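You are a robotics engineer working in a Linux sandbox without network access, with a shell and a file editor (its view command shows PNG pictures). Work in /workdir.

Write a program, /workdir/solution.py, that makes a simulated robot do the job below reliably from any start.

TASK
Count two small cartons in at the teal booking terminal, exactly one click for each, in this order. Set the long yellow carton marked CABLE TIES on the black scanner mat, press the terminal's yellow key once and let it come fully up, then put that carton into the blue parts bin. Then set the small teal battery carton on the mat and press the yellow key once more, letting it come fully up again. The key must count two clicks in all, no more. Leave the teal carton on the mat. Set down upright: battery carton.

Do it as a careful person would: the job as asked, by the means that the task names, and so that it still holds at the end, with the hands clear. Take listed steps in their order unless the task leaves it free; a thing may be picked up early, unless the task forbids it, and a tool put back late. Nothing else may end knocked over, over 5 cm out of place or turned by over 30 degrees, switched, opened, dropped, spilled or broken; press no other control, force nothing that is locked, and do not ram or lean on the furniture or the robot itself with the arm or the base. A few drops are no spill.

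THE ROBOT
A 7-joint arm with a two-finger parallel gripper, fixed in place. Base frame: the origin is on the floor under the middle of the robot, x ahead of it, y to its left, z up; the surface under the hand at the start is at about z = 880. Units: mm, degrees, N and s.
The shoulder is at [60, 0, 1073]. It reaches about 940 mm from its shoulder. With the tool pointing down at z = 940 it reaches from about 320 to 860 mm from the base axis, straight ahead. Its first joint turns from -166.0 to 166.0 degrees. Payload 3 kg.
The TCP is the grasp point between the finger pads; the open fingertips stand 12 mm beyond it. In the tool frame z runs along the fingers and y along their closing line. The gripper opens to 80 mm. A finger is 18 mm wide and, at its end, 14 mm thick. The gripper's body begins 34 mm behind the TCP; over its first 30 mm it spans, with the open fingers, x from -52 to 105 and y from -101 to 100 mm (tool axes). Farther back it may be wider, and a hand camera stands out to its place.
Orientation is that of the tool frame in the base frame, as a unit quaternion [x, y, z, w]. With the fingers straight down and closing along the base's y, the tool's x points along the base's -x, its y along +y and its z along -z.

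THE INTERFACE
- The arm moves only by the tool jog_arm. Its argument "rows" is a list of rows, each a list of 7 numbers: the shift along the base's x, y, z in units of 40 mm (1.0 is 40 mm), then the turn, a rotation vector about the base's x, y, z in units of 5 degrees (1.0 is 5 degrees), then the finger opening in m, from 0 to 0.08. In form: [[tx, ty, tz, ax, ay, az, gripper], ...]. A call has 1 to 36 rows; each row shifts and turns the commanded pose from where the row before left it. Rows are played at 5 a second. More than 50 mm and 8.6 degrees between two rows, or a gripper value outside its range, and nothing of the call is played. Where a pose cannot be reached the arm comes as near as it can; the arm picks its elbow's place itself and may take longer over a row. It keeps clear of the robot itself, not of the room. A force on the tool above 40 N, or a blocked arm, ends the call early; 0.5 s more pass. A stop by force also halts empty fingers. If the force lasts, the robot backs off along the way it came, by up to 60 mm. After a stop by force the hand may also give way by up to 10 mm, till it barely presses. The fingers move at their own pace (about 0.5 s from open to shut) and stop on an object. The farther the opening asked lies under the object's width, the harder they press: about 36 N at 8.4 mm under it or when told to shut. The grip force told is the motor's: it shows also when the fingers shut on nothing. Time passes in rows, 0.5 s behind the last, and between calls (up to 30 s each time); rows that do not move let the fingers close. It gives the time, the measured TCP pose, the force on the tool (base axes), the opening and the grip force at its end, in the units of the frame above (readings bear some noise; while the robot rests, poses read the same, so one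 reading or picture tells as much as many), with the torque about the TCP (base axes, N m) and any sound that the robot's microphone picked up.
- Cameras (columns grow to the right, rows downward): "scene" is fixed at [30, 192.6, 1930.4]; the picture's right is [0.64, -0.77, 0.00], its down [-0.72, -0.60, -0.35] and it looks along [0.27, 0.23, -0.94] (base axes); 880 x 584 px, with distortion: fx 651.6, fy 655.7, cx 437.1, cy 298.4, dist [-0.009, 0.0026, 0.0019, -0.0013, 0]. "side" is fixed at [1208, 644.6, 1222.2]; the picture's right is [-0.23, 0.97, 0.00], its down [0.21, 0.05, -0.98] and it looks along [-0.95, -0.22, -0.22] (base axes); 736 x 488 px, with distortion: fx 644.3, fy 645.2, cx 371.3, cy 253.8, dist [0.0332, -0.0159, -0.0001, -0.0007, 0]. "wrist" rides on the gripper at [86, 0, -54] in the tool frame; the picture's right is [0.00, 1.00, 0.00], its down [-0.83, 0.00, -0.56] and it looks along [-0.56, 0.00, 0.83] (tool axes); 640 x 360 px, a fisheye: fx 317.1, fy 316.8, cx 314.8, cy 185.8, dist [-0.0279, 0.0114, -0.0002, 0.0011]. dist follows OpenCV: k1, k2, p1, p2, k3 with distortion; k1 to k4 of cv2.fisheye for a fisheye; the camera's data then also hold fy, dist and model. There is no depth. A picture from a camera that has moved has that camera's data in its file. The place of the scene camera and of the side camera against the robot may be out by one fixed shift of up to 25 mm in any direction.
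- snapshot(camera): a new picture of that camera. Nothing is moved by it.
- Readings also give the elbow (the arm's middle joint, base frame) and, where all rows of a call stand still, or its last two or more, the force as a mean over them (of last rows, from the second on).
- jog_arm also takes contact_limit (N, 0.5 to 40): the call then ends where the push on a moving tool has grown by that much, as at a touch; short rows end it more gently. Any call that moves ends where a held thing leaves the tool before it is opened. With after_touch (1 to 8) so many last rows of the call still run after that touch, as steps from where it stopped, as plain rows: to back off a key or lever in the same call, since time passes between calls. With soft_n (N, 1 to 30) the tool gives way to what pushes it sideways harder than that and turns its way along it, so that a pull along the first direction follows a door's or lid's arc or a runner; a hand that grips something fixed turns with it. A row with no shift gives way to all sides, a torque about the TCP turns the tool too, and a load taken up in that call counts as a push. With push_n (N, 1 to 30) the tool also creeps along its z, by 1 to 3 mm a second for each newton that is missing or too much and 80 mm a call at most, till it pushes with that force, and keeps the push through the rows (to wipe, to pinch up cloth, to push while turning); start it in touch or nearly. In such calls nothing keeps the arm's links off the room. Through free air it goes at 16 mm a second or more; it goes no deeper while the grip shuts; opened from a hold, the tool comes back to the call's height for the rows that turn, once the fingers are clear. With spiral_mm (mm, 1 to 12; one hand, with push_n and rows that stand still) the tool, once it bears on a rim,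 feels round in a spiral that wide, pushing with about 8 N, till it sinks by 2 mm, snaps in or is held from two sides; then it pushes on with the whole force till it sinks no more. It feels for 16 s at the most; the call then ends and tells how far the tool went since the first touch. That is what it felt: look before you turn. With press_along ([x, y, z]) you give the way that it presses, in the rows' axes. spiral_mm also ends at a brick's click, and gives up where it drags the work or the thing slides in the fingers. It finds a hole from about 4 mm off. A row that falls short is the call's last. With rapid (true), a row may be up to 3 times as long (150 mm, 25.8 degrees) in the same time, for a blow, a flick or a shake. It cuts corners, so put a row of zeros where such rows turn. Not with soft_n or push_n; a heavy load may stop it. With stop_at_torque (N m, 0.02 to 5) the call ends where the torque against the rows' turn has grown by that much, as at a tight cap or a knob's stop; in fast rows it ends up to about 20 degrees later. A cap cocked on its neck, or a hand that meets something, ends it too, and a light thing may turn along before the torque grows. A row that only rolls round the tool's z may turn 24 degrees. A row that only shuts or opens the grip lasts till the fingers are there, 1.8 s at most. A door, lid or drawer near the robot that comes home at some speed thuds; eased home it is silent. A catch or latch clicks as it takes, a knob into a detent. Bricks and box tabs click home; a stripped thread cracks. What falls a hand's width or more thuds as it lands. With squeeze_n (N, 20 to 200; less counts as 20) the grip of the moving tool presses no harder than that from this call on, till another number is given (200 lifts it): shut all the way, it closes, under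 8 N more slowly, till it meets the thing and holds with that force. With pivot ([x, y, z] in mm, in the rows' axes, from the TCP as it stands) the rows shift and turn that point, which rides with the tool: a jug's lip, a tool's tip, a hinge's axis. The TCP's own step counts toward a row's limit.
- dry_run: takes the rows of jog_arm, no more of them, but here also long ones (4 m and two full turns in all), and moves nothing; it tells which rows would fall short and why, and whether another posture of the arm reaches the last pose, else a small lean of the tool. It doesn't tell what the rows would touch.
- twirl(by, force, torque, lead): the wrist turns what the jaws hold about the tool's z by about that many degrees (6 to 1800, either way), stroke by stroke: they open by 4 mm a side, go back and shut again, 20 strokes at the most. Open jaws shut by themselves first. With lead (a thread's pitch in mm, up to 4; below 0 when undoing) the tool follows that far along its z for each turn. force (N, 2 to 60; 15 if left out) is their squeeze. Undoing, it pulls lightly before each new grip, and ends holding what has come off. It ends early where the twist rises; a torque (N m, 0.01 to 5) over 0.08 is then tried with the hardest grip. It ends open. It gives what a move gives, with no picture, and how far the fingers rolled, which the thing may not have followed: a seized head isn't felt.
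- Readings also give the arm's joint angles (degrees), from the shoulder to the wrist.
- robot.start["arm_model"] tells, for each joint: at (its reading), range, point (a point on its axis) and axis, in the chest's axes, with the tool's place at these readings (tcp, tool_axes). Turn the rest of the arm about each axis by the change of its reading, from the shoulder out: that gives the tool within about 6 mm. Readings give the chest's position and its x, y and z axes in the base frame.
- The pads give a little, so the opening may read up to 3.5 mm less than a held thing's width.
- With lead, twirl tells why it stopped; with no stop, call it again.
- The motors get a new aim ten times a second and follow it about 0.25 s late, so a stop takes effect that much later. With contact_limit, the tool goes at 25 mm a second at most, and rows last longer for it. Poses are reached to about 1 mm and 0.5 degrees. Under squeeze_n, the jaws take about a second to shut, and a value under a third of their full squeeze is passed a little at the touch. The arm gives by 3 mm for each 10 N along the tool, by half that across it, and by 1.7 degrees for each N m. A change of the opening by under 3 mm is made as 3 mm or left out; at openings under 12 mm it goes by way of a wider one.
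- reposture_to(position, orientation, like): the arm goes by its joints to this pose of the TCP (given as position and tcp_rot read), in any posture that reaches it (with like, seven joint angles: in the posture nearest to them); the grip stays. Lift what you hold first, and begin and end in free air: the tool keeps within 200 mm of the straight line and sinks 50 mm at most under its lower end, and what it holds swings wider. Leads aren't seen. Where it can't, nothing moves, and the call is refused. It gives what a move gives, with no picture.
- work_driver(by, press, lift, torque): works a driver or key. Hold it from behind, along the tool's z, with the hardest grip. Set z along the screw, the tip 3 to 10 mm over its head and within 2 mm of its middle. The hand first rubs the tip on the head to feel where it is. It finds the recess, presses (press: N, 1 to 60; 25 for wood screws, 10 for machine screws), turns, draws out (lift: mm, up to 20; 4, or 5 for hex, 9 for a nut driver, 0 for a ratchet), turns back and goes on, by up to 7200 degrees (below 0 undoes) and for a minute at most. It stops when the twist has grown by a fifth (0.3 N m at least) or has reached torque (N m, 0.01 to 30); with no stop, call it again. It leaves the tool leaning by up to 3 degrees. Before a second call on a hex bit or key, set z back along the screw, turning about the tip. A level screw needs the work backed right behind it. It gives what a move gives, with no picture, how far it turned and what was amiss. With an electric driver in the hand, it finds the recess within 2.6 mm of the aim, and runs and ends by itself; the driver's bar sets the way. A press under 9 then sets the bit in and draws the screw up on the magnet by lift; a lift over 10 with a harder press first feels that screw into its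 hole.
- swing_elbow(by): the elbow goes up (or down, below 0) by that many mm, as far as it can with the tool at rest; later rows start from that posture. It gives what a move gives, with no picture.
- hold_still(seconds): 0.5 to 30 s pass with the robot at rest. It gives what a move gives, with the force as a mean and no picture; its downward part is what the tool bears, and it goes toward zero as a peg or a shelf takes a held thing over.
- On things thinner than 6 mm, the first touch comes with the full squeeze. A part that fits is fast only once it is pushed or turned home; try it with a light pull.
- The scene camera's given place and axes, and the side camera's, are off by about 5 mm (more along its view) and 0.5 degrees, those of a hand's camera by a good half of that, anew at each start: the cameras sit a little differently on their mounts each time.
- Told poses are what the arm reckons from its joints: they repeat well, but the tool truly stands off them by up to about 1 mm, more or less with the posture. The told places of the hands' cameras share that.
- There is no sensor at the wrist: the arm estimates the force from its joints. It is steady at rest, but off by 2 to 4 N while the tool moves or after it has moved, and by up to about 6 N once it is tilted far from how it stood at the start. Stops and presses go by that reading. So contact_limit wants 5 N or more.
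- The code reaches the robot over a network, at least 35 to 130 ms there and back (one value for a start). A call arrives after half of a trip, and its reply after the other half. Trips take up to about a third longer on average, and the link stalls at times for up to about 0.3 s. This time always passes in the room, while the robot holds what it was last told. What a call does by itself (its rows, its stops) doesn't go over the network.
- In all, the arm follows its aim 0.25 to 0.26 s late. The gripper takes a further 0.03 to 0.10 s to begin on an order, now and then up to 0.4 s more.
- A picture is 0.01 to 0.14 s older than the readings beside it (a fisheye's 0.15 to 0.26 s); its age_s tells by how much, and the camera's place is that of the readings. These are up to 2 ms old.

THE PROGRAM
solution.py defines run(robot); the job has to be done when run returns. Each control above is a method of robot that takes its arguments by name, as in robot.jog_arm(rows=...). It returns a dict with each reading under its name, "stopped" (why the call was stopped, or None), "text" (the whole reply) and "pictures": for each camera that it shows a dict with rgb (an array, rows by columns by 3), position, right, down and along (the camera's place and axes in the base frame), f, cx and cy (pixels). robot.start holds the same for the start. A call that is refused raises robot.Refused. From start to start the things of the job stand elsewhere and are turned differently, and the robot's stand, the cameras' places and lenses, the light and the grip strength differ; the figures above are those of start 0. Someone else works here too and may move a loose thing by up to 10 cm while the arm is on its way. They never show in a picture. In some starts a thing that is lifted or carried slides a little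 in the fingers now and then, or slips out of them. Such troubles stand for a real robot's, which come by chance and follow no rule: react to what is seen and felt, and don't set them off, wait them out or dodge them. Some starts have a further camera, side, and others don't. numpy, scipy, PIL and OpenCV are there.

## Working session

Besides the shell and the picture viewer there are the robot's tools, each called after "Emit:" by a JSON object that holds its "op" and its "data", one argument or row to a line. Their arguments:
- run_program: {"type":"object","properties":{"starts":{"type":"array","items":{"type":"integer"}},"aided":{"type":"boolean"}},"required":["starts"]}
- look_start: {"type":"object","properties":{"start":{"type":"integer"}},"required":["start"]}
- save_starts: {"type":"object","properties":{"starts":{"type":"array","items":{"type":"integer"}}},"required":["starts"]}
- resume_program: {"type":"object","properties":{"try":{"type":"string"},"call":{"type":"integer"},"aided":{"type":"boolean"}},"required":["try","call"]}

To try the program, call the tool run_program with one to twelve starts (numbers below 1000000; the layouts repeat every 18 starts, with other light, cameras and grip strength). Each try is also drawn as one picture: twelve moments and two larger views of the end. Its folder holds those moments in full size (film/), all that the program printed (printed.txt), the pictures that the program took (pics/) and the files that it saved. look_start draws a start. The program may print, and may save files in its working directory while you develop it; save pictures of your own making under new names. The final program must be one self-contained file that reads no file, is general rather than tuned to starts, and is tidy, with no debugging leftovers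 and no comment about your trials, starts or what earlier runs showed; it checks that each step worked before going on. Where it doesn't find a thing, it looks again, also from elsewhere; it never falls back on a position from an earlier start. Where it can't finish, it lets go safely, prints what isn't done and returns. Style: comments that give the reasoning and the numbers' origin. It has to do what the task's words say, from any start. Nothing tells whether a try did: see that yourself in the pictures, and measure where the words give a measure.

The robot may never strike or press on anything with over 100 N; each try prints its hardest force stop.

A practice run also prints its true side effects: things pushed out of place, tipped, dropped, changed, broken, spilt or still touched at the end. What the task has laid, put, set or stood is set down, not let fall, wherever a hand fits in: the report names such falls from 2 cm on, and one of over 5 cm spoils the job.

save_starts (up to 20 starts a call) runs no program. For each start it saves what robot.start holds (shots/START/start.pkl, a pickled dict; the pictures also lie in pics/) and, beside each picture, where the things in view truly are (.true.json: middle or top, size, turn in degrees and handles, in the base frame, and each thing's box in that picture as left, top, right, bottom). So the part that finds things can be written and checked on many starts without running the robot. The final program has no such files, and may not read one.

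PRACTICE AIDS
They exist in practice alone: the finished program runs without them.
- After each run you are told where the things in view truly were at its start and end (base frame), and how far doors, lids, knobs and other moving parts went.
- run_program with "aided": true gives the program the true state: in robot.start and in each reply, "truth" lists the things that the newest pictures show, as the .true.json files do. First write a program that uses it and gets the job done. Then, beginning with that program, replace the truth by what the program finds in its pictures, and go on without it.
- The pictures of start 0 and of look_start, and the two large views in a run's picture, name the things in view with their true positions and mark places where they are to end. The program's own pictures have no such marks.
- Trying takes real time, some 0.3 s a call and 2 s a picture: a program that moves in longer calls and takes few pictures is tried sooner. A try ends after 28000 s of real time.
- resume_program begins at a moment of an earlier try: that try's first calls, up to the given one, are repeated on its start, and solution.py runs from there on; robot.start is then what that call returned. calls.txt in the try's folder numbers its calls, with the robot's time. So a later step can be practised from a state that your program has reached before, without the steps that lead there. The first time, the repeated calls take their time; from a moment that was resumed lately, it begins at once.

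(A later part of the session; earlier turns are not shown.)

```bash
cd /workdir; cat src/a_geom.py src/c_move.py
```

```text
"""Count two cartons in at the booking terminal, with one click of its key for each.

Every thing of the job has a measured solid model.  Its place is found by laying the model's
outline on the colour edges of a picture: roughly with the scene camera, and exactly with the
hand camera just before the hand acts on it.  Hand poses and routes are picked from candidates
that the arm can reach and that keep hand, wrist and load clear of those models.  Whatever ends
in a touch is done slowly and under a contact limit.

Units are mm, degrees and N; places are in the base frame unless a comment names another.
"""

import collections
import contextlib
import copy
import functools
import heapq
import itertools

import cv2
import numpy as np
from scipy import ndimage
from scipy.spatial.transform import Rotation


class GiveUp(Exception):
    """The job cannot go on; the text says why."""


class Hindered(Exception):
    """A step did not go as planned, and may be tried again after a new look."""


class Slipped(Exception):
    """The carton has left the fingers."""


# ---------------------------------------------------------------------------------------------
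# Geometry
# ---------------------------------------------------------------------------------------------

UP = np.array([0.0, 0.0, 1.0])
DOWNWARD = np.diag([1.0, -1.0, -1.0])  # tool axes with the fingers down and the camera along +x


def turn(axis, degrees):
    return Rotation.from_euler(axis, degrees, degrees=True).as_matrix()


def length(vector):
    return float(np.linalg.norm(vector))


def unit(vector):
    return vector / max(length(vector), 1e-9)


def bearing(vector):
    return float(np.degrees(np.arctan2(vector[1], vector[0])))


def ring(radius, count=8):
    angles = np.arange(count) * 2 * np.pi / count
    return radius * np.stack([np.cos(angles), np.sin(angles), np.zeros(count)], axis=1)


class Frame:
    """A rigid pose: origin p and axes R.  Calling it maps its own points into the parent."""

    def __init__(self, p=(0, 0, 0), R=np.eye(3)):
        self.p, self.R = np.array(p, float), np.array(R, float)

    def __call__(self, points):
        return np.asarray(points, float) @ self.R.T + self.p

    def __matmul__(self, other):
        return Frame(self(other.p), self.R @ other.R)

    def inverse(self):
        return Frame(-self.p @ self.R, self.R.T)

    def moved(self, shift):
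        return Frame(self.p + shift, self.R)

    def turn_to(self, other):
        """The rotation vector, in degrees about the base axes, from this pose to the other."""
        return Rotation.from_matrix(other.R @ self.R.T).as_rotvec(degrees=True)

    def gap_to(self, other):
        """How far two poses differ; a degree counts as 1 mm, its arc at a carton's end."""
        return max(length(other.p - self.p), length(self.turn_to(other)))


class Prism:
    """A convex solid: an anticlockwise profile in (y, z), drawn out along x."""

    def __init__(self, x_range, profile):
        profile = np.array(profile, float)
        count = len(profile)
        near, far = (np.column_stack([np.full(count, float(x)), profile]) for x in x_range)
        sides = np.roll(profile, -1, axis=0) - profile
        self.corners = np.vstack([near, far])
        self.normals = np.array([unit(np.array([0, dz, -dy])) for dy, dz in sides]
                                + [(-1, 0, 0), (1, 0, 0)])
        self.offsets = (self.corners @ self.normals.T).max(axis=0)
        self.edges = []  # both ends of each edge, and the two faces that meet in it
        for i in range(count):
            j = (i + 1) % count
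            self.edges += [(near[i], near[j], i, count), (far[i], far[j], i, count + 1),
                           (near[j], far[j], i, j)]
        # At 6 mm spacing a 3 mm bin wall cannot pass between two points unnoticed.
        self.wire = np.vstack([np.linspace(a, b, int(length(b - a) / 6) + 2)
                               for a, b, _, _ in self.edges])

    def distance(self, points):
        """Distance of the points from the solid, negative inside it."""
        over = points @ self.normals.T - self.offsets
        return np.linalg.norm(np.maximum(over, 0), axis=-1) + np.minimum(over.max(axis=-1), 0)

    def edge_samples(self, spacing):
        """Evenly spread points on the edges, with each one's direction and two faces."""
        points, directions, faces = [], [], []
        for a, b, first, second in self.edges:
            count = int(round(length(b - a) / spacing))
            points += [a + (b - a) * (k + 0.5) / count for k in range(count)]
            directions += [unit(b - a)] * count
            faces += [(first, second)] * count
        return np.array(points), np.array(directions), np.array(faces)


def block(x_range, y_range, z_range):
    (y0, y1), (z0, z1) = y_range, z_range
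    return Prism(x_range, [(y0, z0), (y1, z0), (y1, z1), (y0, z1)])


def patch(x_half, y_half):
    """A grid of points on a level rectangle round the origin."""
    return np.array([(x, y, 0.0) for x in np.linspace(-x_half, x_half, 7)
                     for y in np.linspace(-y_half, y_half, 4)])


# ---------------------------------------------------------------------------------------------
# The things.  Their sizes are measured on the equipment; their places never are assumed.
# ---------------------------------------------------------------------------------------------

BENCH = 880.0  # the working surface, as the robot's description gives it
MAT_HALF, MAT_THICKNESS = 150.0, 4.0


class Model:
    """What a thing looks like and what room it takes.  The origin is on its top.

    shape, colour: the solid whose outline shows in that colour against `ground`.
    cues: (colour, radius) rings round the origin, a quick test of where it may stand at all.
    face: (colour, points) on its top, which tell it from a mere outline.
    step, yaws: the grid of the search.  solids: what the arm has to keep clear of.
    trust: for points on the shape's edges, how surely the colour ends there (0 to 1).
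    """

    def __init__(self, shape, colour, cues, face, step, yaws, solids=None, ground=None,
                 trust=lambda points: 1.0):
        self.shape, self.colour, self.cues, self.face = shape, colour, cues, face
        self.step, self.yaws, self.ground, self.trust = step, yaws, ground, trust
        self.solids = solids or [shape]
        self.size = np.ptp(shape.corners, axis=0)
        self.height = -shape.corners[:, 2].min()
        girth = self.size[0] + self.size[1]
        self.sparse, self.dense = shape.edge_samples(girth / 9), shape.edge_samples(girth / 50)


class Thing:
    """A model at a place.  `score` (0 to 1) tells how well a picture bore that out."""

    def __init__(self, model, frame, score=0.0):
        self.model, self.frame, self.score = model, frame, score

    def corners(self):
        return self.frame(self.model.shape.corners)

    def middle(self):
        return self.corners().mean(axis=0)


def carton_model(colour, long, wide, high):
    """The lower half of a carton bears labels and lies in shadow, so its edges count for less."""
    shape = block((-long / 2, long / 2), (-wide / 2, wide / 2), (-high, 0))
    return Model(shape, colour, [(colour, wide / 2 - 5)], (colour, patch(long / 2 - 6, wide / 2 - 5)),
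                 step=5, yaws=range(0, 180, 10),
                 trust=lambda points: np.where(points[:, 2] > -0.45 * high, 1, 0.2))


# The scanner's head (70 x 75, 395 to 440 over the mat's middle) hangs on a boom from a post
# behind the mat; all three are taken a little larger here.  The mat's y points to the post.
MAT = Model(
    block((-MAT_HALF, MAT_HALF), (-MAT_HALF, MAT_HALF), (-MAT_THICKNESS, 0)), "black",
    [("black", 60), ("black", 115)], ("black", patch(130, 130)), step=12, yaws=range(0, 90, 5),
    solids=[block((-38, 38), (-45, 50), (386, 450)), block((-15, 15), (50, 200), (380, 450)),
            block((-32, 32), (152, 212), (-MAT_THICKNESS, 450))],
    ground="wood")

# The terminal is a desk of 260 x 160 whose panel rises from 40 to 100 toward +y.  Its origin is
# the middle of the key's cap, which stands 7 out of the panel.
PANEL_SLOPE = 20.5
PANEL = Frame(R=turn("x", PANEL_SLOPE))  # z stands out of the panel, against the key's travel
DESK = Prism((-220, 40), [(-38, -62), (122, -62), (122, 38), (-38, -22)])


def control(x_range, y_range, top):
    """The room that a control takes on the panel, in the panel's axes."""
    (y0, y1), foot = y_range, -7
    return Prism(x_range, PANEL([(0, y0, foot), (0, y1, foot), (0, y1, top), (0, y0, top)])[:, 1:])


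TERMINAL = Model(
    DESK, "teal", [("key", 4), ("black", 26)],
    ("black", PANEL(patch(110, 35) + (-90, 12, -7))), step=6, yaws=range(0, 360, 3),
    # Key, mode dial and power switch; the last two are taken 10 higher, for the key's stroke.
    solids=[DESK, control((-16, 16), (-14, 14), 0), control((-124, -76), (-22, 28), 22),
            control((-208, -172), (-20, 32), 36)])

# The bin is 110 x 160 x 80 with walls of 3; toward +y its sides slope down to a low front.  The
# two boxes of fuses in it leave no room beside them, so a carton comes to rest on their tops.
BIN_PROFILE = [(-80, -80), (80, -80), (80, -40), (42, 0), (-80, 0)]
BIN = Model(
    Prism((-55, 55), BIN_PROFILE), "blue", [("blue", 58)],
    ("blue", np.vstack([patch(50, 75)[:4], patch(50, 75)[-4:]])),
    step=8, yaws=range(0, 360, 8),
    # The bin is open: no edge runs across it where the slope begins.
    trust=lambda points: 1.0 - np.isclose(points[:, 1:], BIN_PROFILE[3]).all(axis=1),
    # From above its ends look alike, so the arm takes all four walls to be of full height.
    solids=[block(x, y, (-80, 0)) for x, y in (((-55, -52), (-80, 80)), ((52, 55), (-80, 80)),
                                               ((-55, 55), (-80, -77)), ((-55, 55), (77, 80)))])
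BIN_CONTENTS = BENCH + 33  # a floor of 3 and boxes of 30

# Each carton as it should stand, then as it may lie after a fall: on its side, on its end.
TIES = [carton_model("yellow", *size) for size in ((110, 50, 40), (110, 40, 50), (50, 40, 110))]
CELLS = [carton_model("teal", *size) for size in ((75, 32, 54), (75, 54, 32), (54, 32, 75))]

# A green box with a black top lies near the cartons.  It is no part of the job, only in the way.
DEVICE = Model(block((-40, 40), (-60, 60), (-50, 0)), "green", [("green", 42)], ("black", patch(30, 50)),
               step=8, yaws=range(0, 180, 10))

MODELS = {"mat": [MAT], "terminal": [TERMINAL], "bin": [BIN], "ties": TIES, "cells": CELLS,
          "device": [DEVICE]}
# The bin holds a yellow box and the terminal is teal: their pixels say nothing about a carton.
LOOKALIKE = {"ties": "bin", "cells": "terminal"}



# ---------------------------------------------------------------------------------------------
# The arm's body, its reach, and the room it moves in
# ---------------------------------------------------------------------------------------------

# From the robot's description and its arm model.  The last two axes cross 207 behind the TCP,
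# and the wrist's middle lies 88 beside that point.
SHOULDER = np.array([60.0, 0.0, 1073.0])
UPPER_ARM, FOREARM, HAND, WRIST_OFFSET = 326.6, 392.8, 207.0, 88.0
FOREARM_KINK = 12.1  # the forearm's axis dips so much more than the line from elbow to wrist
ELBOW_SWING = 30.0  # the robot lets its elbow drift to either side of upright; so much is allowed for
# From shoulder to wrist: the elbow 4 degrees from its stop, and 15 short of the arm being straight.
SHORTEST_SPAN, LONGEST_SPAN = 238.0, UPPER_ARM + FOREARM - 6
EYE, GAZE = np.array([86.0, 0.0, -54.0]), np.array([-0.56, 0.0, 0.83])  # hand camera, tool frame
WIDEST, FINGERTIP = 80.0, 12.0
CLUTTER = 20.0  # pens and paper may lie anywhere on the bench, and are no higher than this

# In the tool frame: the gripper's body, the box on its back, and the camera with its stalk.
HAND_BODY = np.vstack(
    [block((-18, 18), (-102, 102), (-105, -34)).wire, block((-52, -18), (-16, 16), (-84, -44)).wire,
     Frame(R=turn("z", -90))(Prism((-13, 13), [(98, -49), (74, -66), (30, -93), (87, -84), (111, -68)]).wire)])
# Balls (x, y, z, radius) round the last two links, in the tool frame.
HAND_BALLS = np.array([(0, 0, -130, 52), (0, 0, -180, 55), (0, 0, -232, 62),
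                       (0, 72, -135, 32), (0, -72, -135, 32)])
# Balls (back from the wrist, to the left, radius) round the forearm, which bulges to the left.
FOREARM_BALLS = np.array([(0, 0, 66), (0, 80, 58), (70, 85, 46), (140, 65, 52), (220, 10, 68),
                          (300, 0, 68), (380, 0, 72)])


@functools.lru_cache(maxsize=None)
def fingers(opening):
    """Both fingers as solids: a pad 15 thick, and a shank that widens to 27 toward the hand."""
    gap = opening / 2
    pad = block((-9, 9), (gap, gap + 15), (-6, FINGERTIP))
    shank = Prism((-9, 9), [(gap, -34), (gap + 27, -34), (gap + 27, -22), (gap + 15, -6), (gap, -6)])
    return [(Frame(R=turn("z", side)), solid) for side in (0, 180) for solid in (pad, shank)]


def lowest_tip(pose, opening):
    """The lowest corner of the fingertips, which are 18 wide and 14 thick."""
    return min(pose(patch(9, opening / 2 + 14) + (0, 0, FINGERTIP)), key=lambda point: point[2])


def hand_pose(place, heading, lean=0.0, roll=0.0):
    """The fingers down and the camera toward `heading`; `lean` points them away from the camera."""
    axes = Rotation.from_euler("ZYX", (heading, lean, roll), degrees=True).as_matrix()
    return Frame(place, axes @ DOWNWARD)


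def inward(place):
    """The heading from a place to the robot.  A camera on that side looks out over the bench."""
    return bearing(place - SHOULDER) + 180


def hand_angles(pose):
    """Heading, lean and roll.  The heading is counted round the way that the last joint can turn:
    its range (-209 to 119) has its middle 45 degrees from the camera facing inward."""
    heading, lean, roll = Rotation.from_matrix(pose.R @ DOWNWARD).as_euler("ZYX", degrees=True)
    middle = inward(pose.p) + 45
    return np.array([middle + (heading - middle + 180) % 360 - 180, lean, roll])


def twist(pose):
    """About what the last joint reads in this pose."""
    return inward(pose.p) - hand_angles(pose)[0]


def wrist_middle(pose, forearm=None):
    """It lies toward the forearm, which comes roughly from the shoulder if its axis is not given."""
    along = pose.R[:, 2]
    back = SHOULDER - pose.p if forearm is None else -forearm
    return pose.p - HAND * along + WRIST_OFFSET * unit(back - (back @ along) * along)


def overreach(pose):
    """By how much the pose is out of the arm's span, or nearer than 25 degrees to a stop of the
    last joint; 0 if it is in reach."""
    span, last_joint = length(wrist_middle(pose) - SHOULDER), twist(pose)
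    return max(0, span - LONGEST_SPAN, SHORTEST_SPAN - span, last_joint - 94, -184 - last_joint)


def elbow_circle(pose):
    """The axes of the circle on which the elbow may lie: toward the wrist, to the left, up."""
    way = unit(wrist_middle(pose) - SHOULDER)
    up = unit(UP - way[2] * way)
    return np.column_stack([way, np.cross(up, way), up])


def arm_balls(pose):
    """Rows of (x, y, z, radius) that cover wrist and forearm, wherever the robot puts its elbow."""
    span = min(length(wrist_middle(pose) - SHOULDER), LONGEST_SPAN)
    cosine = (span ** 2 + FOREARM ** 2 - UPPER_ARM ** 2) / (2 * span * FOREARM)
    dip = np.arccos(min(cosine, 1)) + np.radians(FOREARM_KINK)
    axes = elbow_circle(pose)
    balls = [np.column_stack([pose(HAND_BALLS[:, :3]), HAND_BALLS[:, 3]])]
    for swing in np.radians(np.linspace(-ELBOW_SWING, ELBOW_SWING, 5)):
        forearm = axes @ (np.cos(dip), -np.sin(dip) * np.sin(swing), -np.sin(dip) * np.cos(swing))
        left = unit(np.cross(forearm, pose.R[:, 2]))
        middles = wrist_middle(pose, forearm) + FOREARM_BALLS[:, :2] @ (-forearm, left)
        balls.append(np.column_stack([middles, FOREARM_BALLS[:, 2]]))
    return np.vstack(balls)


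def viewpoint(target, heading, lean, distance):
    """The hand pose from which the camera looks straight at the target from that far."""
    pose = hand_pose(target, heading, lean)
    return pose.moved(-pose.R @ (EYE + distance * GAZE))


def sweep(waypoints, stride=25.0, degrees=7.0):
    """The poses, one a row, along straight lines through the waypoints, without the first."""
    poses = []
    for start, end in zip(waypoints, waypoints[1:]):
        first, last = hand_angles(start), hand_angles(end)
        count = int(np.ceil(max(length(end.p - start.p) / stride, length(last - first) / degrees) - 1e-3))
        poses += [hand_pose(start.p + share * (end.p - start.p), *(first + share * (last - first)))
                  for share in np.linspace(0, 1, count + 1)[1:]]
    return poses


def detours(start, goal):
    """Ways from start to goal as (length, waypoints): straight, raised, drawn in to the robot."""
    def corners(pose, height):
        raised = pose.moved(max(height - pose.p[2], 0) * UP)
        return [raised] + [raised.moved(pull * turn("z", inward(pose.p) + aside)[:, 0])
                           for pull in (100, 220) for aside in (0, 45, -45)]

    low = min(start.p[2], goal.p[2])
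    for height in [low + rise for rise in (0, 15, 30, 50, 80, 130)] + [max(start.p[2], goal.p[2])]:
        for first, last in itertools.product(corners(start, height), corners(goal, height)):
            waypoints = [start, first, last, goal]
            yield sum(length(b.p - a.p) for a, b in zip(waypoints, waypoints[1:])), waypoints


def ranked(options, judge):
    """The (cost, option) pairs, cheapest first.  `judge` is slow, so it is asked only as an
    option comes up; it adds to the cost, or rules the option out with infinity."""
    heap = [(cost, number, False, option) for number, (cost, option) in enumerate(options)]
    heapq.heapify(heap)
    while heap:
        cost, number, judged, option = heapq.heappop(heap)
        if judged:
            yield cost, option
        elif (extra := judge(option)) < np.inf:
            heapq.heappush(heap, (cost + extra, number, True, option))


def cheapest(options, judge):
    return next(ranked(options, judge), (np.inf, None))


def tightness(gap, least, ample):
    """The cost of a clearance: none if it is ample, 20 at the least allowed, infinite below."""
    return np.inf if gap < least else 20 * max(ample - gap, 0) / (ample - least)


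class Room:
    """The things as last seen, by name."""

    def __init__(self):
        self.things = {}

    def solids(self):
        for thing in self.things.values():
            for solid in thing.model.solids:
                yield thing.frame, solid

    def clearance(self, poses, opening, load=None, touching_down=False):
        """The least gap, up to 40, between the room and the hand, arm and load in these poses.

        `load` is the held carton in the tool frame.  Only in touching down, slowly and under a
        contact limit, may anything come lower than the clutter on the bench.
        """
        tips = np.vstack([frame(solid.wire) for frame, solid in fingers(round(opening))])
        carried = load.frame(load.model.shape.wire) if load else np.empty((0, 3))
        body, tips, carried = (np.vstack([pose(part) for pose in poses])
                               for part in (HAND_BODY, tips, carried))
        balls = np.vstack([arm_balls(pose) for pose in poses])
        points = np.vstack([body, tips, carried])
        if touching_down:
            gap = min(40, tips[:, 2].min() - BENCH, body[:, 2].min() - BENCH - MAT_THICKNESS)
        else:
            gap = min(40, points[:, 2].min() - BENCH - CLUTTER)
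        low, high = points.min(axis=0), points.max(axis=0)
        for frame, solid in self.solids():
            corners, local = frame(solid.corners), frame.inverse()
            gap = min(gap, (solid.distance(local(balls[:, :3])) - balls[:, 3]).min())
            if max((corners.min(axis=0) - high).max(), (low - corners.max(axis=0)).max()) < gap:
                gap = min(gap, solid.distance(local(points)).min())
        return gap


# ---------------------------------------------------------------------------------------------
# Driving the arm
# ---------------------------------------------------------------------------------------------

MOST_ROWS = 36
SQUEEZE = 20  # N, the gentlest grip there is: these are light cartons
TOUCH = 7  # N, just over the 2 to 4 N by which the force reading wanders in a move


class Arm:
    """The robot's calls in terms of poses and millimetres."""

    def __init__(self, robot):
        self.robot = robot
        self.opening = WIDEST  # as asked; `width` is as measured
        self.load = None  # the carton in the fingers, as a Thing in the tool frame
        self.read(robot.start)

    def read(self, reply):
        self.pose = Frame(reply["position"], Rotation.from_quat(reply["tcp_rot"]).as_matrix())
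        self.width = reply["opening"]
        self.force, self.elbow = np.array(reply["wrist_force"]), np.array(reply["elbow"])

    def picture(self, camera):
        return self.robot.snapshot(camera=camera)["pictures"][camera]

    def rows(self, poses):
        return [[*((b.p - a.p) / 40).tolist(), *(a.turn_to(b) / 5).tolist(), self.opening / 1000]
                for a, b in zip([self.pose] + poses, poses)]

    def can_follow(self, waypoints):
        """Ask the robot itself, which knows its joints and its own body, in few and long rows."""
        poses = sweep([self.pose] + waypoints, stride=120, degrees=40)
        try:
            return not poses or "would fall short" not in self.robot.dry_run(rows=self.rows(poses))["text"]
        except self.robot.Refused:
            return False

    def jog(self, poses, **limits):
        reply = self.robot.jog_arm(rows=self.rows(poses), **limits)
        self.read(reply)
        # Fingers that are 6 mm closer than the carton is wide hold nothing; the pads give by 3.5.
        if self.load and ("left the tool" in reply["text"] or self.width < self.load.model.size[1] - 6):
            self.load = None
            raise Slipped("the carton left the fingers")
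        return reply

    def push(self, shift, stride):
        """Shift the arm's aim, which in a push lies ahead of the tool, by `stride` mm a row."""
        return self.jog(sweep([self.pose, self.pose.moved(shift)], stride))

    def go(self, *waypoints):
        """Move through free air, at 125 mm/s at most.  A last row at rest lets the arm settle, for
        a picture may be a quarter of a second old."""
        poses = sweep([self.pose, *waypoints]) + [waypoints[-1]]
        for first in range(0, len(poses), MOST_ROWS):
            reply = self.jog(poses[first:first + MOST_ROWS])
            if reply["stopped"]:
                raise Hindered(reply["stopped"])
        if self.pose.gap_to(waypoints[-1]) > 6:
            raise Hindered("the arm fell short of its aim")

    def raise_elbow(self):
        """Bring the elbow upright again once it has drifted by a third of what is allowed for."""
        _, left, up = (self.elbow - SHOULDER) @ elbow_circle(self.pose)
        if abs(bearing((up, left))) > ELBOW_SWING / 3:
            with contextlib.suppress(self.robot.Refused):
                self.read(self.robot.swing_elbow(by=100))  # it stops where the elbow is highest

    def feel(self, goal, gently=0.0):
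        """Move straight to the goal unless something is touched first; tell whether it was.

        A stop takes a quarter of a second, in which the push grows by 3.3 N a millimetre.  So the
        last `gently` mm, where a touch is meant to come, go in rows of 1.25 mm (6 mm/s).
        """
        way = goal.p - self.pose.p
        near = goal.moved(-unit(way) * min(gently, length(way)))
        poses = sweep([self.pose, near], stride=15) + sweep([near, goal], stride=1.25) or [goal]
        return any(self.jog(poses[first:first + MOST_ROWS], contact_limit=TOUCH)["stopped"]
                   for first in range(0, len(poses), MOST_ROWS))

    def set_fingers(self, opening):
        self.load = None
        if opening != self.opening:
            self.opening = opening
            self.jog([self.pose], squeeze_n=SQUEEZE)
```

```bash
cd /workdir; cat src/d_job.py | sed -n 1,330p
```

```text
# ---------------------------------------------------------------------------------------------
# Where a carton can be gripped and put
# ---------------------------------------------------------------------------------------------

# A straight approach from `hover` to `pose`, and poses that have to be in reach after it.
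Approach = collections.namedtuple("Approach", "hover pose opening onward", defaults=[()])


def clear_above(pose, carton):
    """The pose, raised if need be till the fingertips are 20 over the carton."""
    return pose.moved(max(carton.corners()[:, 2].max() + 20 - lowest_tip(pose, WIDEST)[2], 0) * UP)


def grips(model, leans, shifts, depths, rolls=(0,)):
    """(cost, the tool's pose in the carton's frame).  Best is upright, over the middle and deep.
    A shift of 1 is a grip 25 from the end on the camera's side."""
    shifts = np.array(shifts) * (model.size[0] / 2 - 25)
    for lean, shift, depth, roll in itertools.product(leans, shifts, depths, rolls):
        yield (0.5 * abs(lean) + 0.5 * abs(shift) + 100 / depth + 4 * abs(roll),
               hand_pose((shift, 0, -depth), 0, lean, roll))


def grip_approaches(carton, choices):
    """(cost, approach) for each (cost, grip, onward poses), from either end of the carton.  The
    fingers open 15 a side for the cameras' errors; in a tight place 9 will do."""
    for (cost, grip, onward), end, play in itertools.product(choices, (0, 180), (15, 9)):
        pose = carton.frame @ Frame(R=turn("z", end)) @ grip
        hover = clear_above(pose, carton)
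        yield (cost + 2 * (15 - play) + 0.1 * abs(twist(pose)),
               Approach(hover, pose, min(carton.model.size[1] + 2 * play, WIDEST), [hover, *onward]))


def mat_spots(mat, load):
    """(cost, approach) for putting the load on the mat, 25 or more from its edges.  The front half
    keeps the wrist from under the scanner's head, and a camera facing the robot suits the next grip."""
    farthest = MAT_HALF - 25 - length(load.model.size[:2]) / 2
    for x, y, yaw in itertools.product((0, -30, 30, -60, 60), (-50, -62, -farthest, 0), range(0, 360, 15)):
        pose = mat.frame @ Frame((x, y, load.model.height), turn("z", yaw)) @ load.frame.inverse()
        yield (0.2 * abs(x) + 0.5 * abs(y + 50) + 0.15 * abs(twist(pose)),
               Approach(pose.moved(32 * UP), pose, min(load.model.size[1] + 20, WIDEST)))


def bin_spots(bin_, load):
    """(cost, approach) for putting the load in the bin, lengthwise: only so do the fingers fit
    beside it, and they open by just 3 a side.  Far from the robot it helps to turn it a little
    and to keep to the near end; if the hand still does not fit, it stops up to 12 short."""
    to_robot = bin_.frame.inverse()(SHOULDER)
    near_end, near_side = np.sign(to_robot[1]), np.sign(to_robot[0])
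    facing = np.sign(load.frame.R[0, 0])  # which end of the carton is on the camera's side
    for askew, shift, across, short in itertools.product(
            (0, 7, 14), (0, 10, 20, 30, 40), (0, 2.5), (0, 4, 8, 12)):
        yaw = 90 * near_end * facing - askew * near_end * near_side
        top = BIN_CONTENTS + short + load.model.height
        pose = Frame((0, 0, top), bin_.frame.R @ turn("z", yaw)) @ load.frame.inverse()
        pose.p[:2] = bin_.frame((-across * near_side, shift * near_end, 0))[:2]
        # Hovering, the carton's foot is 10 over the rim.
        hover = pose.moved((bin_.frame.p[2] + 10 + load.model.height - top) * UP)
        yield (0.6 * askew + 0.15 * shift + across + 3 * short,
               Approach(hover, pose, load.model.size[1] + 6))


def lies_within(carton, frame, half_x, half_y):
    return (np.abs(frame.inverse()(carton.corners())[:, :2]) < (half_x, half_y)).all()


# ---------------------------------------------------------------------------------------------
# The job
# ---------------------------------------------------------------------------------------------

SEEN = 0.52  # a score from which a fit is believed: a thing wholly out of view gets 0.4
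TRIES = 12  # for each step; every slip of a carton uses one up
OVER_KEY = 4.0  # where the stroke begins; the cap's height is known to 2
# The first stroke covers those 4 and 2, the key's travel of 3, and 2 that the arm gives under a
# light push.  The others follow only if there was no click: a stiff key makes it give 6 more.
KEY_STROKES = (OVER_KEY + 2 + 3 + 2, 3, 3)
HARDEST_PRESS = 28  # N; no control takes over 25
LABELS = {"ties": "the CABLE TIES carton", "cells": "the battery carton", "mat": "the scanner mat",
          "terminal": "the booking terminal", "bin": "the parts bin", "device": "the green box"}


class Job:
    def __init__(self, robot):
        self.arm, self.room = Arm(robot), Room()
        self.things = self.room.things
        self.scene_error = Frame()  # corrects the scene camera's told place, in the base frame
        self.mount = Frame()  # corrects the hand camera's, in the tool frame
        self.held = None  # the name of the carton that was last gripped
        self.first_sight = None  # the view of it and its place as gripped, in the tool frame
        self.clicks = collections.Counter()  # how often the key has clicked for each carton
        self.station = 0.0  # the bearing of the work from the robot

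    # -- Moving ---------------------------------------------------------------------------------

    def hand_opening(self):
        return self.arm.width if self.arm.load else max(self.arm.width, self.arm.opening)

    def route(self, goal, then=()):
        """The shortest clear way to the goal from which the arm also reaches `then`, or None."""
        start, opening, load = self.arm.pose, self.hand_opening(), self.arm.load
        at_ends = self.room.clearance([start, goal], opening, load)  # no way is clearer than its ends

        @functools.lru_cache(maxsize=None)
        def judge_leg(begin, end):
            poses = sweep([begin, end], stride=12) or [end]
            if max(map(overreach, poses)) > overreach(start) + 1:
                return np.inf
            gap = self.room.clearance(poses, opening, load)
            return 5 * tightness(gap, min(8, at_ends - 1.5), min(22, at_ends))

        def judge(waypoints):
            cost = max(judge_leg(*waypoints[:2]), judge_leg(*waypoints[2:]))  # many ways share these
            return cost if cost == np.inf else max(cost, judge_leg(*waypoints[1:3]))

        for _, waypoints in itertools.islice(ranked(detours(start, goal), judge), 3):
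            if self.arm.can_follow(waypoints[1:] + list(then)):
                return waypoints[1:]
        return None

    def choose(self, options, judge, purpose):
        """The best approach that the arm can get to, and the way to its hover pose."""
        for _, approach in itertools.islice(ranked(options, judge), 15):
            way = self.route(approach.hover, [approach.pose, *approach.onward])
            if way:
                return approach, way
        raise Hindered(f"no clear way {purpose}")

    def judge_approach(self, approach, load=None, least=4, ample=11):
        if overreach(approach.hover) or overreach(approach.pose):
            return np.inf
        gap = self.room.clearance([approach.pose], approach.opening, load, touching_down=True)
        if gap >= least:
            poses = sweep([approach.pose, approach.hover], stride=15) or [approach.pose]
            gap = min(gap, self.room.clearance(poses, approach.opening, load, touching_down=True))
        return tightness(gap, least, ample)

    def turning_cost(self, pose):
        return 0.1 * abs(hand_angles(pose)[0] - hand_angles(self.arm.pose)[0])

    def stand_back(self, swing=0.0):
        """Go where the camera overlooks the bench: 380 from the shoulder, which is well short of
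        the scanner, and 320 over the bench."""
        place = SHOULDER + turn("z", self.station + swing) @ (380, 0, BENCH + 320 - SHOULDER[2])
        goal = hand_pose(place, inward(place), 5)
        if "mat" in self.things:
            way = self.route(goal)
        else:
            # With the scanner's place unknown, the hand first draws straight in, as far as the
            # arm's own body lets it.  Lower down, the hand has more room under the forearm.
            here = self.arm.pose
            pull = max(length((here.p - SHOULDER)[:2]) - 380, 0) * turn("z", inward(here.p))[:, 0]
            ways = ([here.moved(share * pull + (place[2] - sink - here.p[2]) * UP), goal]
                    for share in (1, 0.5, 0) for sink in (0, 60))
            way = next(filter(self.arm.can_follow, ways), None)
        if not way:
            raise Hindered("no clear way back from the bench")
        self.arm.go(*way)
        self.arm.raise_elbow()

    # -- Looking --------------------------------------------------------------------------------

    def scene_view(self):
        return View(self.arm.picture("scene")).moved(self.scene_error)

    def hand_view(self, at_carton=False):
        """The fingers may hide a part of anything, except of a carton that is between them."""
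        pose = self.arm.pose
        view = View(self.arm.picture("wrist")).moved(pose @ self.mount @ pose.inverse())
        return view if at_carton else self.past_hand(view)

    def past_hand(self, view):
        pose, load = self.arm.pose, self.arm.load
        view = view.without([(pose @ frame, solid) for frame, solid in fingers(round(self.arm.width))])
        return view.without([(pose @ load.frame, load.model.shape)], border=8) if load else view

    def surface(self, place):
        """The height of what a carton would stand on there, the bin aside."""
        mat = self.things.get("mat")
        on_mat = mat and (np.abs(mat.frame.inverse()(place)[:2]) < MAT_HALF).all()
        return BENCH + (MAT_THICKNESS if on_mat else 0)

    def find(self, view, name, around=SHOULDER, radius=1100):
        """The thing as the view shows it within the radius, or None."""
        lookalike = self.things.get(LOOKALIKE.get(name))
        if lookalike:
            view = view.without([(lookalike.frame, lookalike.model.shape)])
        floor = self.surface(around) if name in LOOKALIKE else BENCH
        fits = [search(view, model, floor, around, radius) for model in MODELS[name]]
        # A carton is taken to have fallen over only if that fits clearly better.
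        best = max(filter(None, fits), default=None,
                   key=lambda fit: fit.score + 0.08 * (fit.model is MODELS[name][0]))
        if best and name in LOOKALIKE and (rise := self.surface(best.middle()) - floor):
            best = refine(view, Thing(best.model, best.frame.moved(rise * UP)))
        return best if best and best.score > SEEN else None

    def survey(self):
        """Find everything, and the errors of both cameras by what is fixed: mat and terminal."""
        scene = View(self.arm.picture("scene"))
        rough = {name: self.find(scene, name) for name in ("mat", "terminal")}
        places = [thing.middle() for thing in rough.values() if thing] or [self.arm.pose.p]
        self.station = bearing(np.mean(places, axis=0) - SHOULDER)
        self.mount, found, sightings = Frame(), {}, []
        for swing in (0, 30, -30, 60, -60):
            self.stand_back(swing)
            sightings.append((self.arm.pose, self.hand_view()))
            found = {name: found.get(name) or self.find(sightings[-1][1], name) for name in rough}
            if all(found.values()):
                break
        else:
            raise GiveUp("not found: " + ", ".join(LABELS[name] for name in found if not found[name]))
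        self.things.update(found)
        # The mat is square; the scanner's post stands on the side to which the panel rises.
        mat, terminal = found["mat"], found["terminal"]
        quarters = round((bearing(terminal.frame.R[:, 0]) - bearing(mat.frame.R[:, 0])) / 90)
        mat.frame = mat.frame @ Frame(R=turn("z", 90 * quarters))
        # Two more sights of the mat, from either side and from as far as shows all of it.
        for swing in (55, -55):
            self.go_to_look(mat.frame((0, -50, 0)), inward(mat.frame.p) + swing, 330)
            sightings.append((self.arm.pose, self.hand_view()))
        self.mount = calibrate(sightings, [mat, terminal])
        # The scene camera may be out by 25 and 5 more; a greater difference is a false fit.
        errors = [found[name].frame.p - rough[name].frame.p for name in rough if rough[name]]
        errors = [error for error in errors if length(error) < 50]
        self.scene_error = Frame(np.mean(errors, axis=0) if errors else (0, 0, 0))
        views = [view.moved(pose @ self.mount @ pose.inverse()) for pose, view in sightings[-3:]]
        for name in ("bin", "ties", "cells", "device"):
            for view in [scene.moved(self.scene_error)] + views:
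                known, fit = self.things.get(name), self.find(view, name)
                if fit and (not known or fit.score > known.score):
                    self.things[name] = fit
                if fit and fit.score > 0.8:
                    break
        if "bin" not in self.things:
            self.look_around("bin")
        return True

    def glance(self, *names):
        """See in the scene picture whether loose things have been moved.  The arm may hide one,
        so only a full sight of it elsewhere counts, and by more than that camera can be out."""
        view = self.scene_view()
        for name in filter(self.things.get, names):
            known = self.things[name]
            fit = self.find(view, name, known.middle(), 130)
            if fit and fit.model is known.model and fit.score > 0.75 and length(fit.middle() - known.middle()) > 18:
                self.things[name] = fit

    def go_to_look(self, target, heading, distance):
        """Point the hand camera at the target, from about that heading and that far."""
        options = []
        for swing, lean, farther in itertools.product((0, 25, -25, 60, -60), (0, 12, 24, 36), (0, 35, 70, 120)):
            pose = viewpoint(target, heading + swing, lean, distance + farther)
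            options.append((0.3 * abs(swing) + 0.5 * lean + 0.2 * farther, Approach(pose, pose, 0)))

        def judge(look):
            if overreach(look.pose):
                return np.inf
            return tightness(self.room.clearance([look.pose], self.hand_opening(), self.arm.load), 12, 25)

        self.arm.go(*self.choose(options, judge, "to look from")[1])
        self.arm.raise_elbow()

    def look_around(self, name):
        """Seek a thing that is not where it was: from here, then from further places."""
        last = self.things.get(name)
        for swing in (None, 0, 30, -30, 60, -60):
            if swing is not None:
                self.stand_back(swing)
            for view in (self.hand_view(), self.scene_view()):
                fit = last and self.find(view, name, last.middle(), 160) or self.find(view, name)
                if fit:
                    self.things[name] = fit
                    return
        raise GiveUp(f"{LABELS[name]} is not to be found")

    def inspect(self, name, heading=None, distance=180):
        """Measure a thing from close by.  From 180 a whole carton fills a third of the picture."""
        for _ in range(4):
            if name in self.things:
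                target = self.things[name].frame.p
                self.go_to_look(target, inward(target) if heading is None else heading, distance)
                fit = self.find(self.hand_view(), name, target, 130)
                if fit:
                    self.things[name] = fit
                    if length(fit.frame.p - target) < 35:  # else it was seen askance or in part
                        return fit
                    continue
            self.look_around(name)
        raise Hindered(f"{LABELS[name]} cannot be made out")

    def confirm(self, name, view):
        """Check that a thing still stands where it was measured; give its place in this view."""
        known = self.things[name]
        fit = refine(view, known)
        if fit.score < 0.45 or fit.frame.gap_to(known.frame) > 12:
            self.things[name] = self.find(view, name, known.middle(), 130) or known
            raise Hindered(f"{LABELS[name]} is not where it was")
        return fit

    def check_load(self, view):
        """See how the carton sits in the fingers now; tell whether it has slid or swung by more
        than the 2 mm by which it settles on being lifted."""
        first_view, as_gripped = self.first_sight
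        fit = follow_print(first_view, view.moved(self.arm.pose.inverse()), as_gripped)
        slid = fit.score > 0.65 and fit.frame.gap_to(self.arm.load.frame) > 3
        if slid:
            self.arm.load = fit
        return slid

    def check_bin(self, view):
        """Correct the bin's place from just above it.  Where the load hides too much of it, the
        place measured before stands, unless the bin shows clearly better elsewhere."""
        known = self.things["bin"]
        fit = refine(view, known)
        if fit.score < SEEN:
            other = self.find(view, "bin", known.middle(), 130)
            fit = other if other and other.score > fit.score + 0.15 else known
        self.things["bin"] = fit
        if length(fit.frame.p - known.frame.p) > 12:
            raise Hindered("the parts bin is not where it was")

    # -- Picking and putting --------------------------------------------------------------------

    def best_bin_spot(self, load):
        return cheapest(bin_spots(self.things["bin"], load), lambda spot: self.judge_bin_spot(spot, load))

    def judge_bin_spot(self, spot, load):
        return self.judge_approach(spot, load, least=1, ample=5)

    def bin_grips(self, model):
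```

```bash
cd /workdir; cat src/d_job.py | sed -n 331,640p
```

```text
        """The best few (cost, grip, onward poses) with which the carton can go into the bin.  Only
        the fingers' thin ends fit in there, so they are shallow; a far bin also calls for a lean."""
        best_spot = functools.lru_cache(None)(lambda grip: self.best_bin_spot(Thing(model, grip.inverse())))
        options = grips(model, range(0, 41, 5), (0, 0.5, 1), (5, 3))
        best = list(itertools.islice(ranked(options, lambda grip: best_spot(grip)[0]), 4))
        return [(cost - best[0][0], grip, best_spot(grip)[1][:2]) for cost, grip in best]

    def plan_grip(self, name, for_bin):
        """The best grip on the carton as it stands.  If none of those for the bin can be had, a
        plain one serves to set the carton on the mat more handily.  At 16 deep the pads lie
        wholly on the card.  A far carton that lies across the reach takes a rolled hand; at
        over 20 degrees the lower finger would meet the bench."""
        carton = self.things[name]
        plain = grips(carton.model, range(-30, 31, 10), (0, 0.5, -0.5, 1, -1), (16, 10, 5))
        rolled = grips(carton.model, (0, 15, -15), (0, 1, -1), (8, 4), (10, -10, 15, -15, 20, -20))
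        choices = [(200 + cost, grip, ()) for cost, grip in (*plain, *rolled)]
        if for_bin:
            choices += self.bin_grips(carton.model)
        options = [(cost + self.turning_cost(approach.pose), approach)
                   for cost, approach in grip_approaches(carton, choices)]
        return self.choose(options, self.judge_approach, f"to grip {LABELS[name]}")

    def pick(self, name, for_bin):
        arm = self.arm
        arm.set_fingers(WIDEST)
        if name not in self.things:
            self.look_around(name)
        lengthwise = [self.things[name].frame @ hand_pose((0, 0, 0), end) for end in (0, 180)]
        handier = min(lengthwise, key=lambda pose: abs(twist(pose) + 15))
        self.inspect(name, hand_angles(handier)[0])
        approach, way = self.plan_grip(name, for_bin)
        arm.opening = approach.opening
        arm.go(*way)
        carton = self.confirm(name, self.hand_view())
        # From this near the place is better known; the correction is within the fingers' play.
        correction = carton.frame @ self.things[name].frame.inverse()
        approach = approach._replace(hover=correction @ approach.hover, pose=correction @ approach.pose)
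        self.things[name] = carton
        try:
            if arm.feel(approach.pose):
                raise Hindered(f"the fingers touched something beside {LABELS[name]}")
            arm.set_fingers(0)
            # Rolled pads, 30 long, may hold the carton without lying flat on it.
            if not -5 < arm.width - carton.model.size[1] < 5 + 30 * abs(arm.pose.R[2, 1]):
                raise Hindered(f"the fingers closed to {arm.width:.0f} mm on {LABELS[name]}")
        except Hindered:
            arm.set_fingers(approach.opening)
            arm.go(approach.hover)
            raise
        self.take_over(name)
        arm.go(arm.pose.moved(32 * UP))

    def take_over(self, name):
        """Note how the gripped carton sits in the hand.  The fingers have squared and centred it
        and it still stands, so only its place along the pads is left for the picture to tell."""
        carton, pose = self.things.pop(name), self.arm.pose
        seen = pose.inverse() @ carton.frame
        up = seen.R[:, 2]
        along = unit(np.cross((0, np.sign(seen.R[1, 1]), 0), up))
        grip = Frame(seen.p * (1, 0, 1), np.column_stack([along, np.cross(up, along), up]))
        view = self.hand_view(at_carton=True)
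        fit = refine(view, Thing(carton.model, pose @ grip), (0,), 12)
        if fit.score > 0.6:  # the place from before is good to 3 mm; only a clear fit betters that
            grip = pose.inverse() @ fit.frame
        self.held, self.arm.load = name, Thing(carton.model, grip)
        self.first_sight = view.moved(pose.inverse()), self.arm.load

    def plan_put(self, in_bin):
        load = self.arm.load
        if in_bin:
            return self.choose(bin_spots(self.things["bin"], load),
                               lambda spot: self.judge_bin_spot(spot, load), "into the bin")
        next_grips = self.bin_grips(load.model) if self.held == "ties" else None

        def judge(spot):
            """There has to be room to rise after letting go, and for the carton's next grip."""
            carton = Thing(load.model, spot.pose @ load.frame)
            cost = self.judge_approach(spot._replace(hover=clear_above(spot.hover, carton)), load)
            if next_grips and cost < np.inf:
                cost += min(cheapest(grip_approaches(carton, next_grips), self.judge_approach)[0], 100)
            return cost

        try:
            return self.choose(mat_spots(self.things["mat"], load), judge, "onto the mat")
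        except Hindered:
            self.set_down_here()  # another grip may do better
            raise

    def put(self, in_bin):
        arm = self.arm
        self.glance("ties", "cells", "bin")
        spot, way = self.plan_put(in_bin)
        arm.go(*way)
        view = self.hand_view(at_carton=True)
        changed = self.check_load(view)
        if in_bin:
            self.check_bin(self.past_hand(view))
        if changed or in_bin:
            spot, way = self.plan_put(in_bin)
            arm.go(*way)
        self.lower(spot.pose, past=3 if in_bin else 6)
        if arm.pose.p[2] - spot.pose.p[2] > 12:
            arm.go(spot.hover)
            self.check_load(self.hand_view(at_carton=True))
            raise Hindered("the carton met something on its way down")
        self.let_go(spot.opening, spot.hover.p[2])

    def lower(self, pose, past):
        """Lower the load till it rests, at most `past` beyond the pose.  A stop short of it
        is tried once more, for it may have come from the wandering force reading."""
        deepest = pose.moved(-past * UP)
        if self.arm.feel(deepest, gently=past + 8) and self.arm.pose.p[2] > pose.p[2] + 2:
            self.arm.feel(deepest, gently=past + 8)

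    def let_go(self, opening, height):
        """Open, and rise straight to the height or on till the fingers are clear of the carton."""
        arm = self.arm
        carton = self.things[self.held] = Thing(arm.load.model, arm.pose @ arm.load.frame)
        arm.set_fingers(opening)
        arm.go(clear_above(arm.pose.moved((height - arm.pose.p[2]) * UP), carton))

    def set_down_here(self):
        """Set the load straight down.  Between moves it hangs over where it was or is to go."""
        arm = self.arm
        drop = arm.pose(arm.load.corners())[:, 2].min() - BENCH
        self.lower(arm.pose.moved(-drop * UP), past=6)
        self.let_go(min(arm.width + 20, WIDEST), arm.pose.p[2])

    def after_slip(self):
        """Open and rise, clear of a carton that may stand between the fingers or under them."""
        arm = self.arm
        model = MODELS[self.held][0]
        place = np.append(arm.pose.p[:2], self.surface(arm.pose.p) + model.height)
        arm.set_fingers(model.size[1] + 6)
        rise = max(place[2] + FINGERTIP + 35 - arm.pose.p[2], 0)
        if rise:
            arm.feel(arm.pose.moved(rise * UP))
        self.things[self.held] = Thing(model, Frame(place, arm.pose.R @ DOWNWARD))

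    def on_mat(self, name):
        """Whether the carton, as last seen, is wholly on the mat, and upright if it has to be."""
        carton = self.things[name]
        return (lies_within(carton, self.things["mat"].frame, MAT_HALF - 10, MAT_HALF - 10)
                and (name == "ties" or carton.model is CELLS[0]))

    def in_bin(self):
        """Look into the bin along its length, and tell whether the long carton lies in it."""
        self.things.pop("ties", None)
        bin_ = self.things["bin"].frame
        near_end = np.sign(bin_.inverse()(SHOULDER)[1]) * bin_.R[:, 1]
        self.go_to_look(bin_.p, bearing(near_end), 240)
        view = self.hand_view()
        fits = [search(view, model, floor, bin_.p, 70) for model in TIES[:2] for floor in (BIN_CONTENTS, bin_.p[2])]
        best = max(filter(None, fits), key=lambda fit: fit.score, default=None)
        if best and best.score > 0.4:
            self.things["ties"] = best
            return best.middle()[2] < bin_.p[2] and lies_within(best, bin_, 62, 88)
        return False

    def bring_to_mat(self, name):
        """One try at setting the carton on the mat; tell whether it is seen to stand there."""
        if not self.arm.load:
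            self.pick(name, for_bin=False)
        self.put(in_bin=False)
        self.inspect(name)
        return self.on_mat(name)

    def bring_to_bin(self):
        """One try at setting the long carton in the bin; tell whether it is seen to lie there.
        Each try begins with an empty hand, for a held carton hides much of the bin."""
        if self.arm.load:
            self.bring_to_mat("ties")
        self.inspect("bin", distance=240)
        carton = self.things.get("ties")
        if not carton or length((carton.frame.p - self.things["bin"].frame.p)[:2]) < 100:
            if self.in_bin():  # it has slipped in
                return True
        self.pick("ties", for_bin=True)
        self.put(in_bin=True)
        return self.in_bin()

    # -- The key --------------------------------------------------------------------------------

    def plan_press(self):
        """One corner of the shut fingertips on the middle of the key's cap: laid flat, they would
        meet the key's stop with a jolt.  The hand leans outward, and by choice away from the dial."""
        panel = self.things["terminal"].frame @ PANEL
        out, options = panel.R[:, 2], []
        for swing, lean, roll in itertools.product((0, 20, -20, 40, -40), (12, 18, 24, 30), (-12, 12)):
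            tilted = hand_pose((0, 0, 0), swing - 90, lean, roll)
            pose = panel @ tilted.moved(-lowest_tip(tilted, opening=0))
            options.append((0.3 * abs(swing) + lean + 0.5 * roll,
                            Approach(pose.moved(65 * out), pose.moved(OVER_KEY * out), 0)))

        def judge(press):
            if overreach(press.pose.moved(-sum(KEY_STROKES) * out)):
                return np.inf
            return self.judge_approach(press, least=OVER_KEY - 1, ample=OVER_KEY)

        return self.choose(options, judge, "to the key")

    def measure_key(self, view):
        """Correct the terminal's place by its outline, then by the middle of the key's own cap."""
        terminal = refine(view, self.things["terminal"], slack=14)
        panel = terminal.frame @ PANEL
        grid = np.array([(x, y, 0.0) for x in range(-30, 31) for y in range(-30, 31)])
        cap = grid[sample(view.mask("key"), view.project(panel(grid))) > 0.5]
        if terminal.score < 0.45 or not 350 < len(cap) < 1000:  # the cap is 26 x 24
            raise Hindered("the yellow key cannot be made out")
        self.things["terminal"] = Thing(TERMINAL, terminal.frame.moved(panel.R @ cap.mean(axis=0)))

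    def press_key(self, name):
        """Press the key home in one even stroke (7 mm/s), and let it up in one.  The arm quivers
        as it stops and starts; half way down the key, that could make it count twice."""
        arm = self.arm
        hover, (press, _) = arm.pose, self.plan_press()
        out = self.things["terminal"].frame.R @ PANEL.R[:, 2]
        arm.go(press.pose)
        idle = arm.force @ out

        def push(depth, stride):
            reply = arm.push(-depth * out, stride)
            self.clicks[name] += str(reply.get("heard")).count("click")
            return reply["stopped"]

        for stroke in KEY_STROKES:
            if push(stroke, stride=1.4) or self.clicks[name] or arm.force @ out - idle > HARDEST_PRESS:
                break
        push(-25, stride=25)
        arm.go(hover)

    def book(self, name):
        """One try at counting the carton in; tell whether the key has clicked for it."""
        if not self.clicks[name]:
            if (self.arm.load or not self.on_mat(name)) and not self.bring_to_mat(name):
                return False
            self.arm.set_fingers(0)
            self.arm.go(*self.plan_press()[1])
            self.glance(name)  # from here the arm hides little of the mat
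            if self.on_mat(name):
                self.measure_key(self.hand_view())
                self.press_key(name)
        return self.clicks[name] > 0

    # -- All in order ---------------------------------------------------------------------------

    def finish(self):
        """Take the hand clear, and see from there that the battery carton still stands right."""
        if not self.arm.load:
            self.stand_back()
            fit = self.find(self.hand_view(), "cells", self.things["cells"].middle(), 130)
            self.things["cells"] = fit or self.things["cells"]
            if fit and self.on_mat("cells"):
                return True
            self.inspect("cells")
            if self.on_mat("cells"):
                self.stand_back()
                return True
        self.bring_to_mat("cells")
        return False

    def steps(self):
        return [("find the things", self.survey),
                ("set the CABLE TIES carton on the mat", lambda: self.bring_to_mat("ties")),
                ("count the CABLE TIES carton in", lambda: self.book("ties")),
                ("put the CABLE TIES carton into the bin", self.bring_to_bin),
                ("set the battery carton on the mat", lambda: self.bring_to_mat("cells")),
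                ("count the battery carton in", lambda: self.book("cells")),
                ("take the hand clear", self.finish)]

    def persist(self, task, step):
        """Try a step till it tells that it has worked."""
        slipped = False
        for _ in range(TRIES):
            try:
                if slipped:
                    slipped = False
                    self.after_slip()
                if step():
                    return
                print(f"Still to do: {task}.")
            except Slipped:
                print(f"The fingers have lost {LABELS[self.held]}.")
                slipped = True
            except Hindered as trouble:
                print(f"Hindered: {trouble}.")
        raise GiveUp(f"{TRIES} tries have failed")

    def withdraw(self):
        """Set down whatever is held, on the mat or else straight below, and take the hand clear."""
        for loaded, move in ((True, lambda: self.put(in_bin=False)), (True, self.set_down_here),
                             (False, self.stand_back)):
            with contextlib.suppress(Hindered, Slipped, self.arm.robot.Refused):
                if loaded == bool(self.arm.load):
                    move()


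def run(robot):
    job = Job(robot)
    steps = job.steps()
    for number, (task, step) in enumerate(steps):
        try:
            job.persist(task, step)
        except (GiveUp, robot.Refused) as trouble:
            job.withdraw()
            print(f"Given up: {trouble}.  Not done: {'; '.join(task for task, _ in steps[number:])}.")
            return
    for name, clicks in job.clicks.items():
        print(f"Counted in with one click: {LABELS[name]}." if clicks == 1 else
              f"Not done as asked: the key clicked {clicks} times for {LABELS[name]}.")
```

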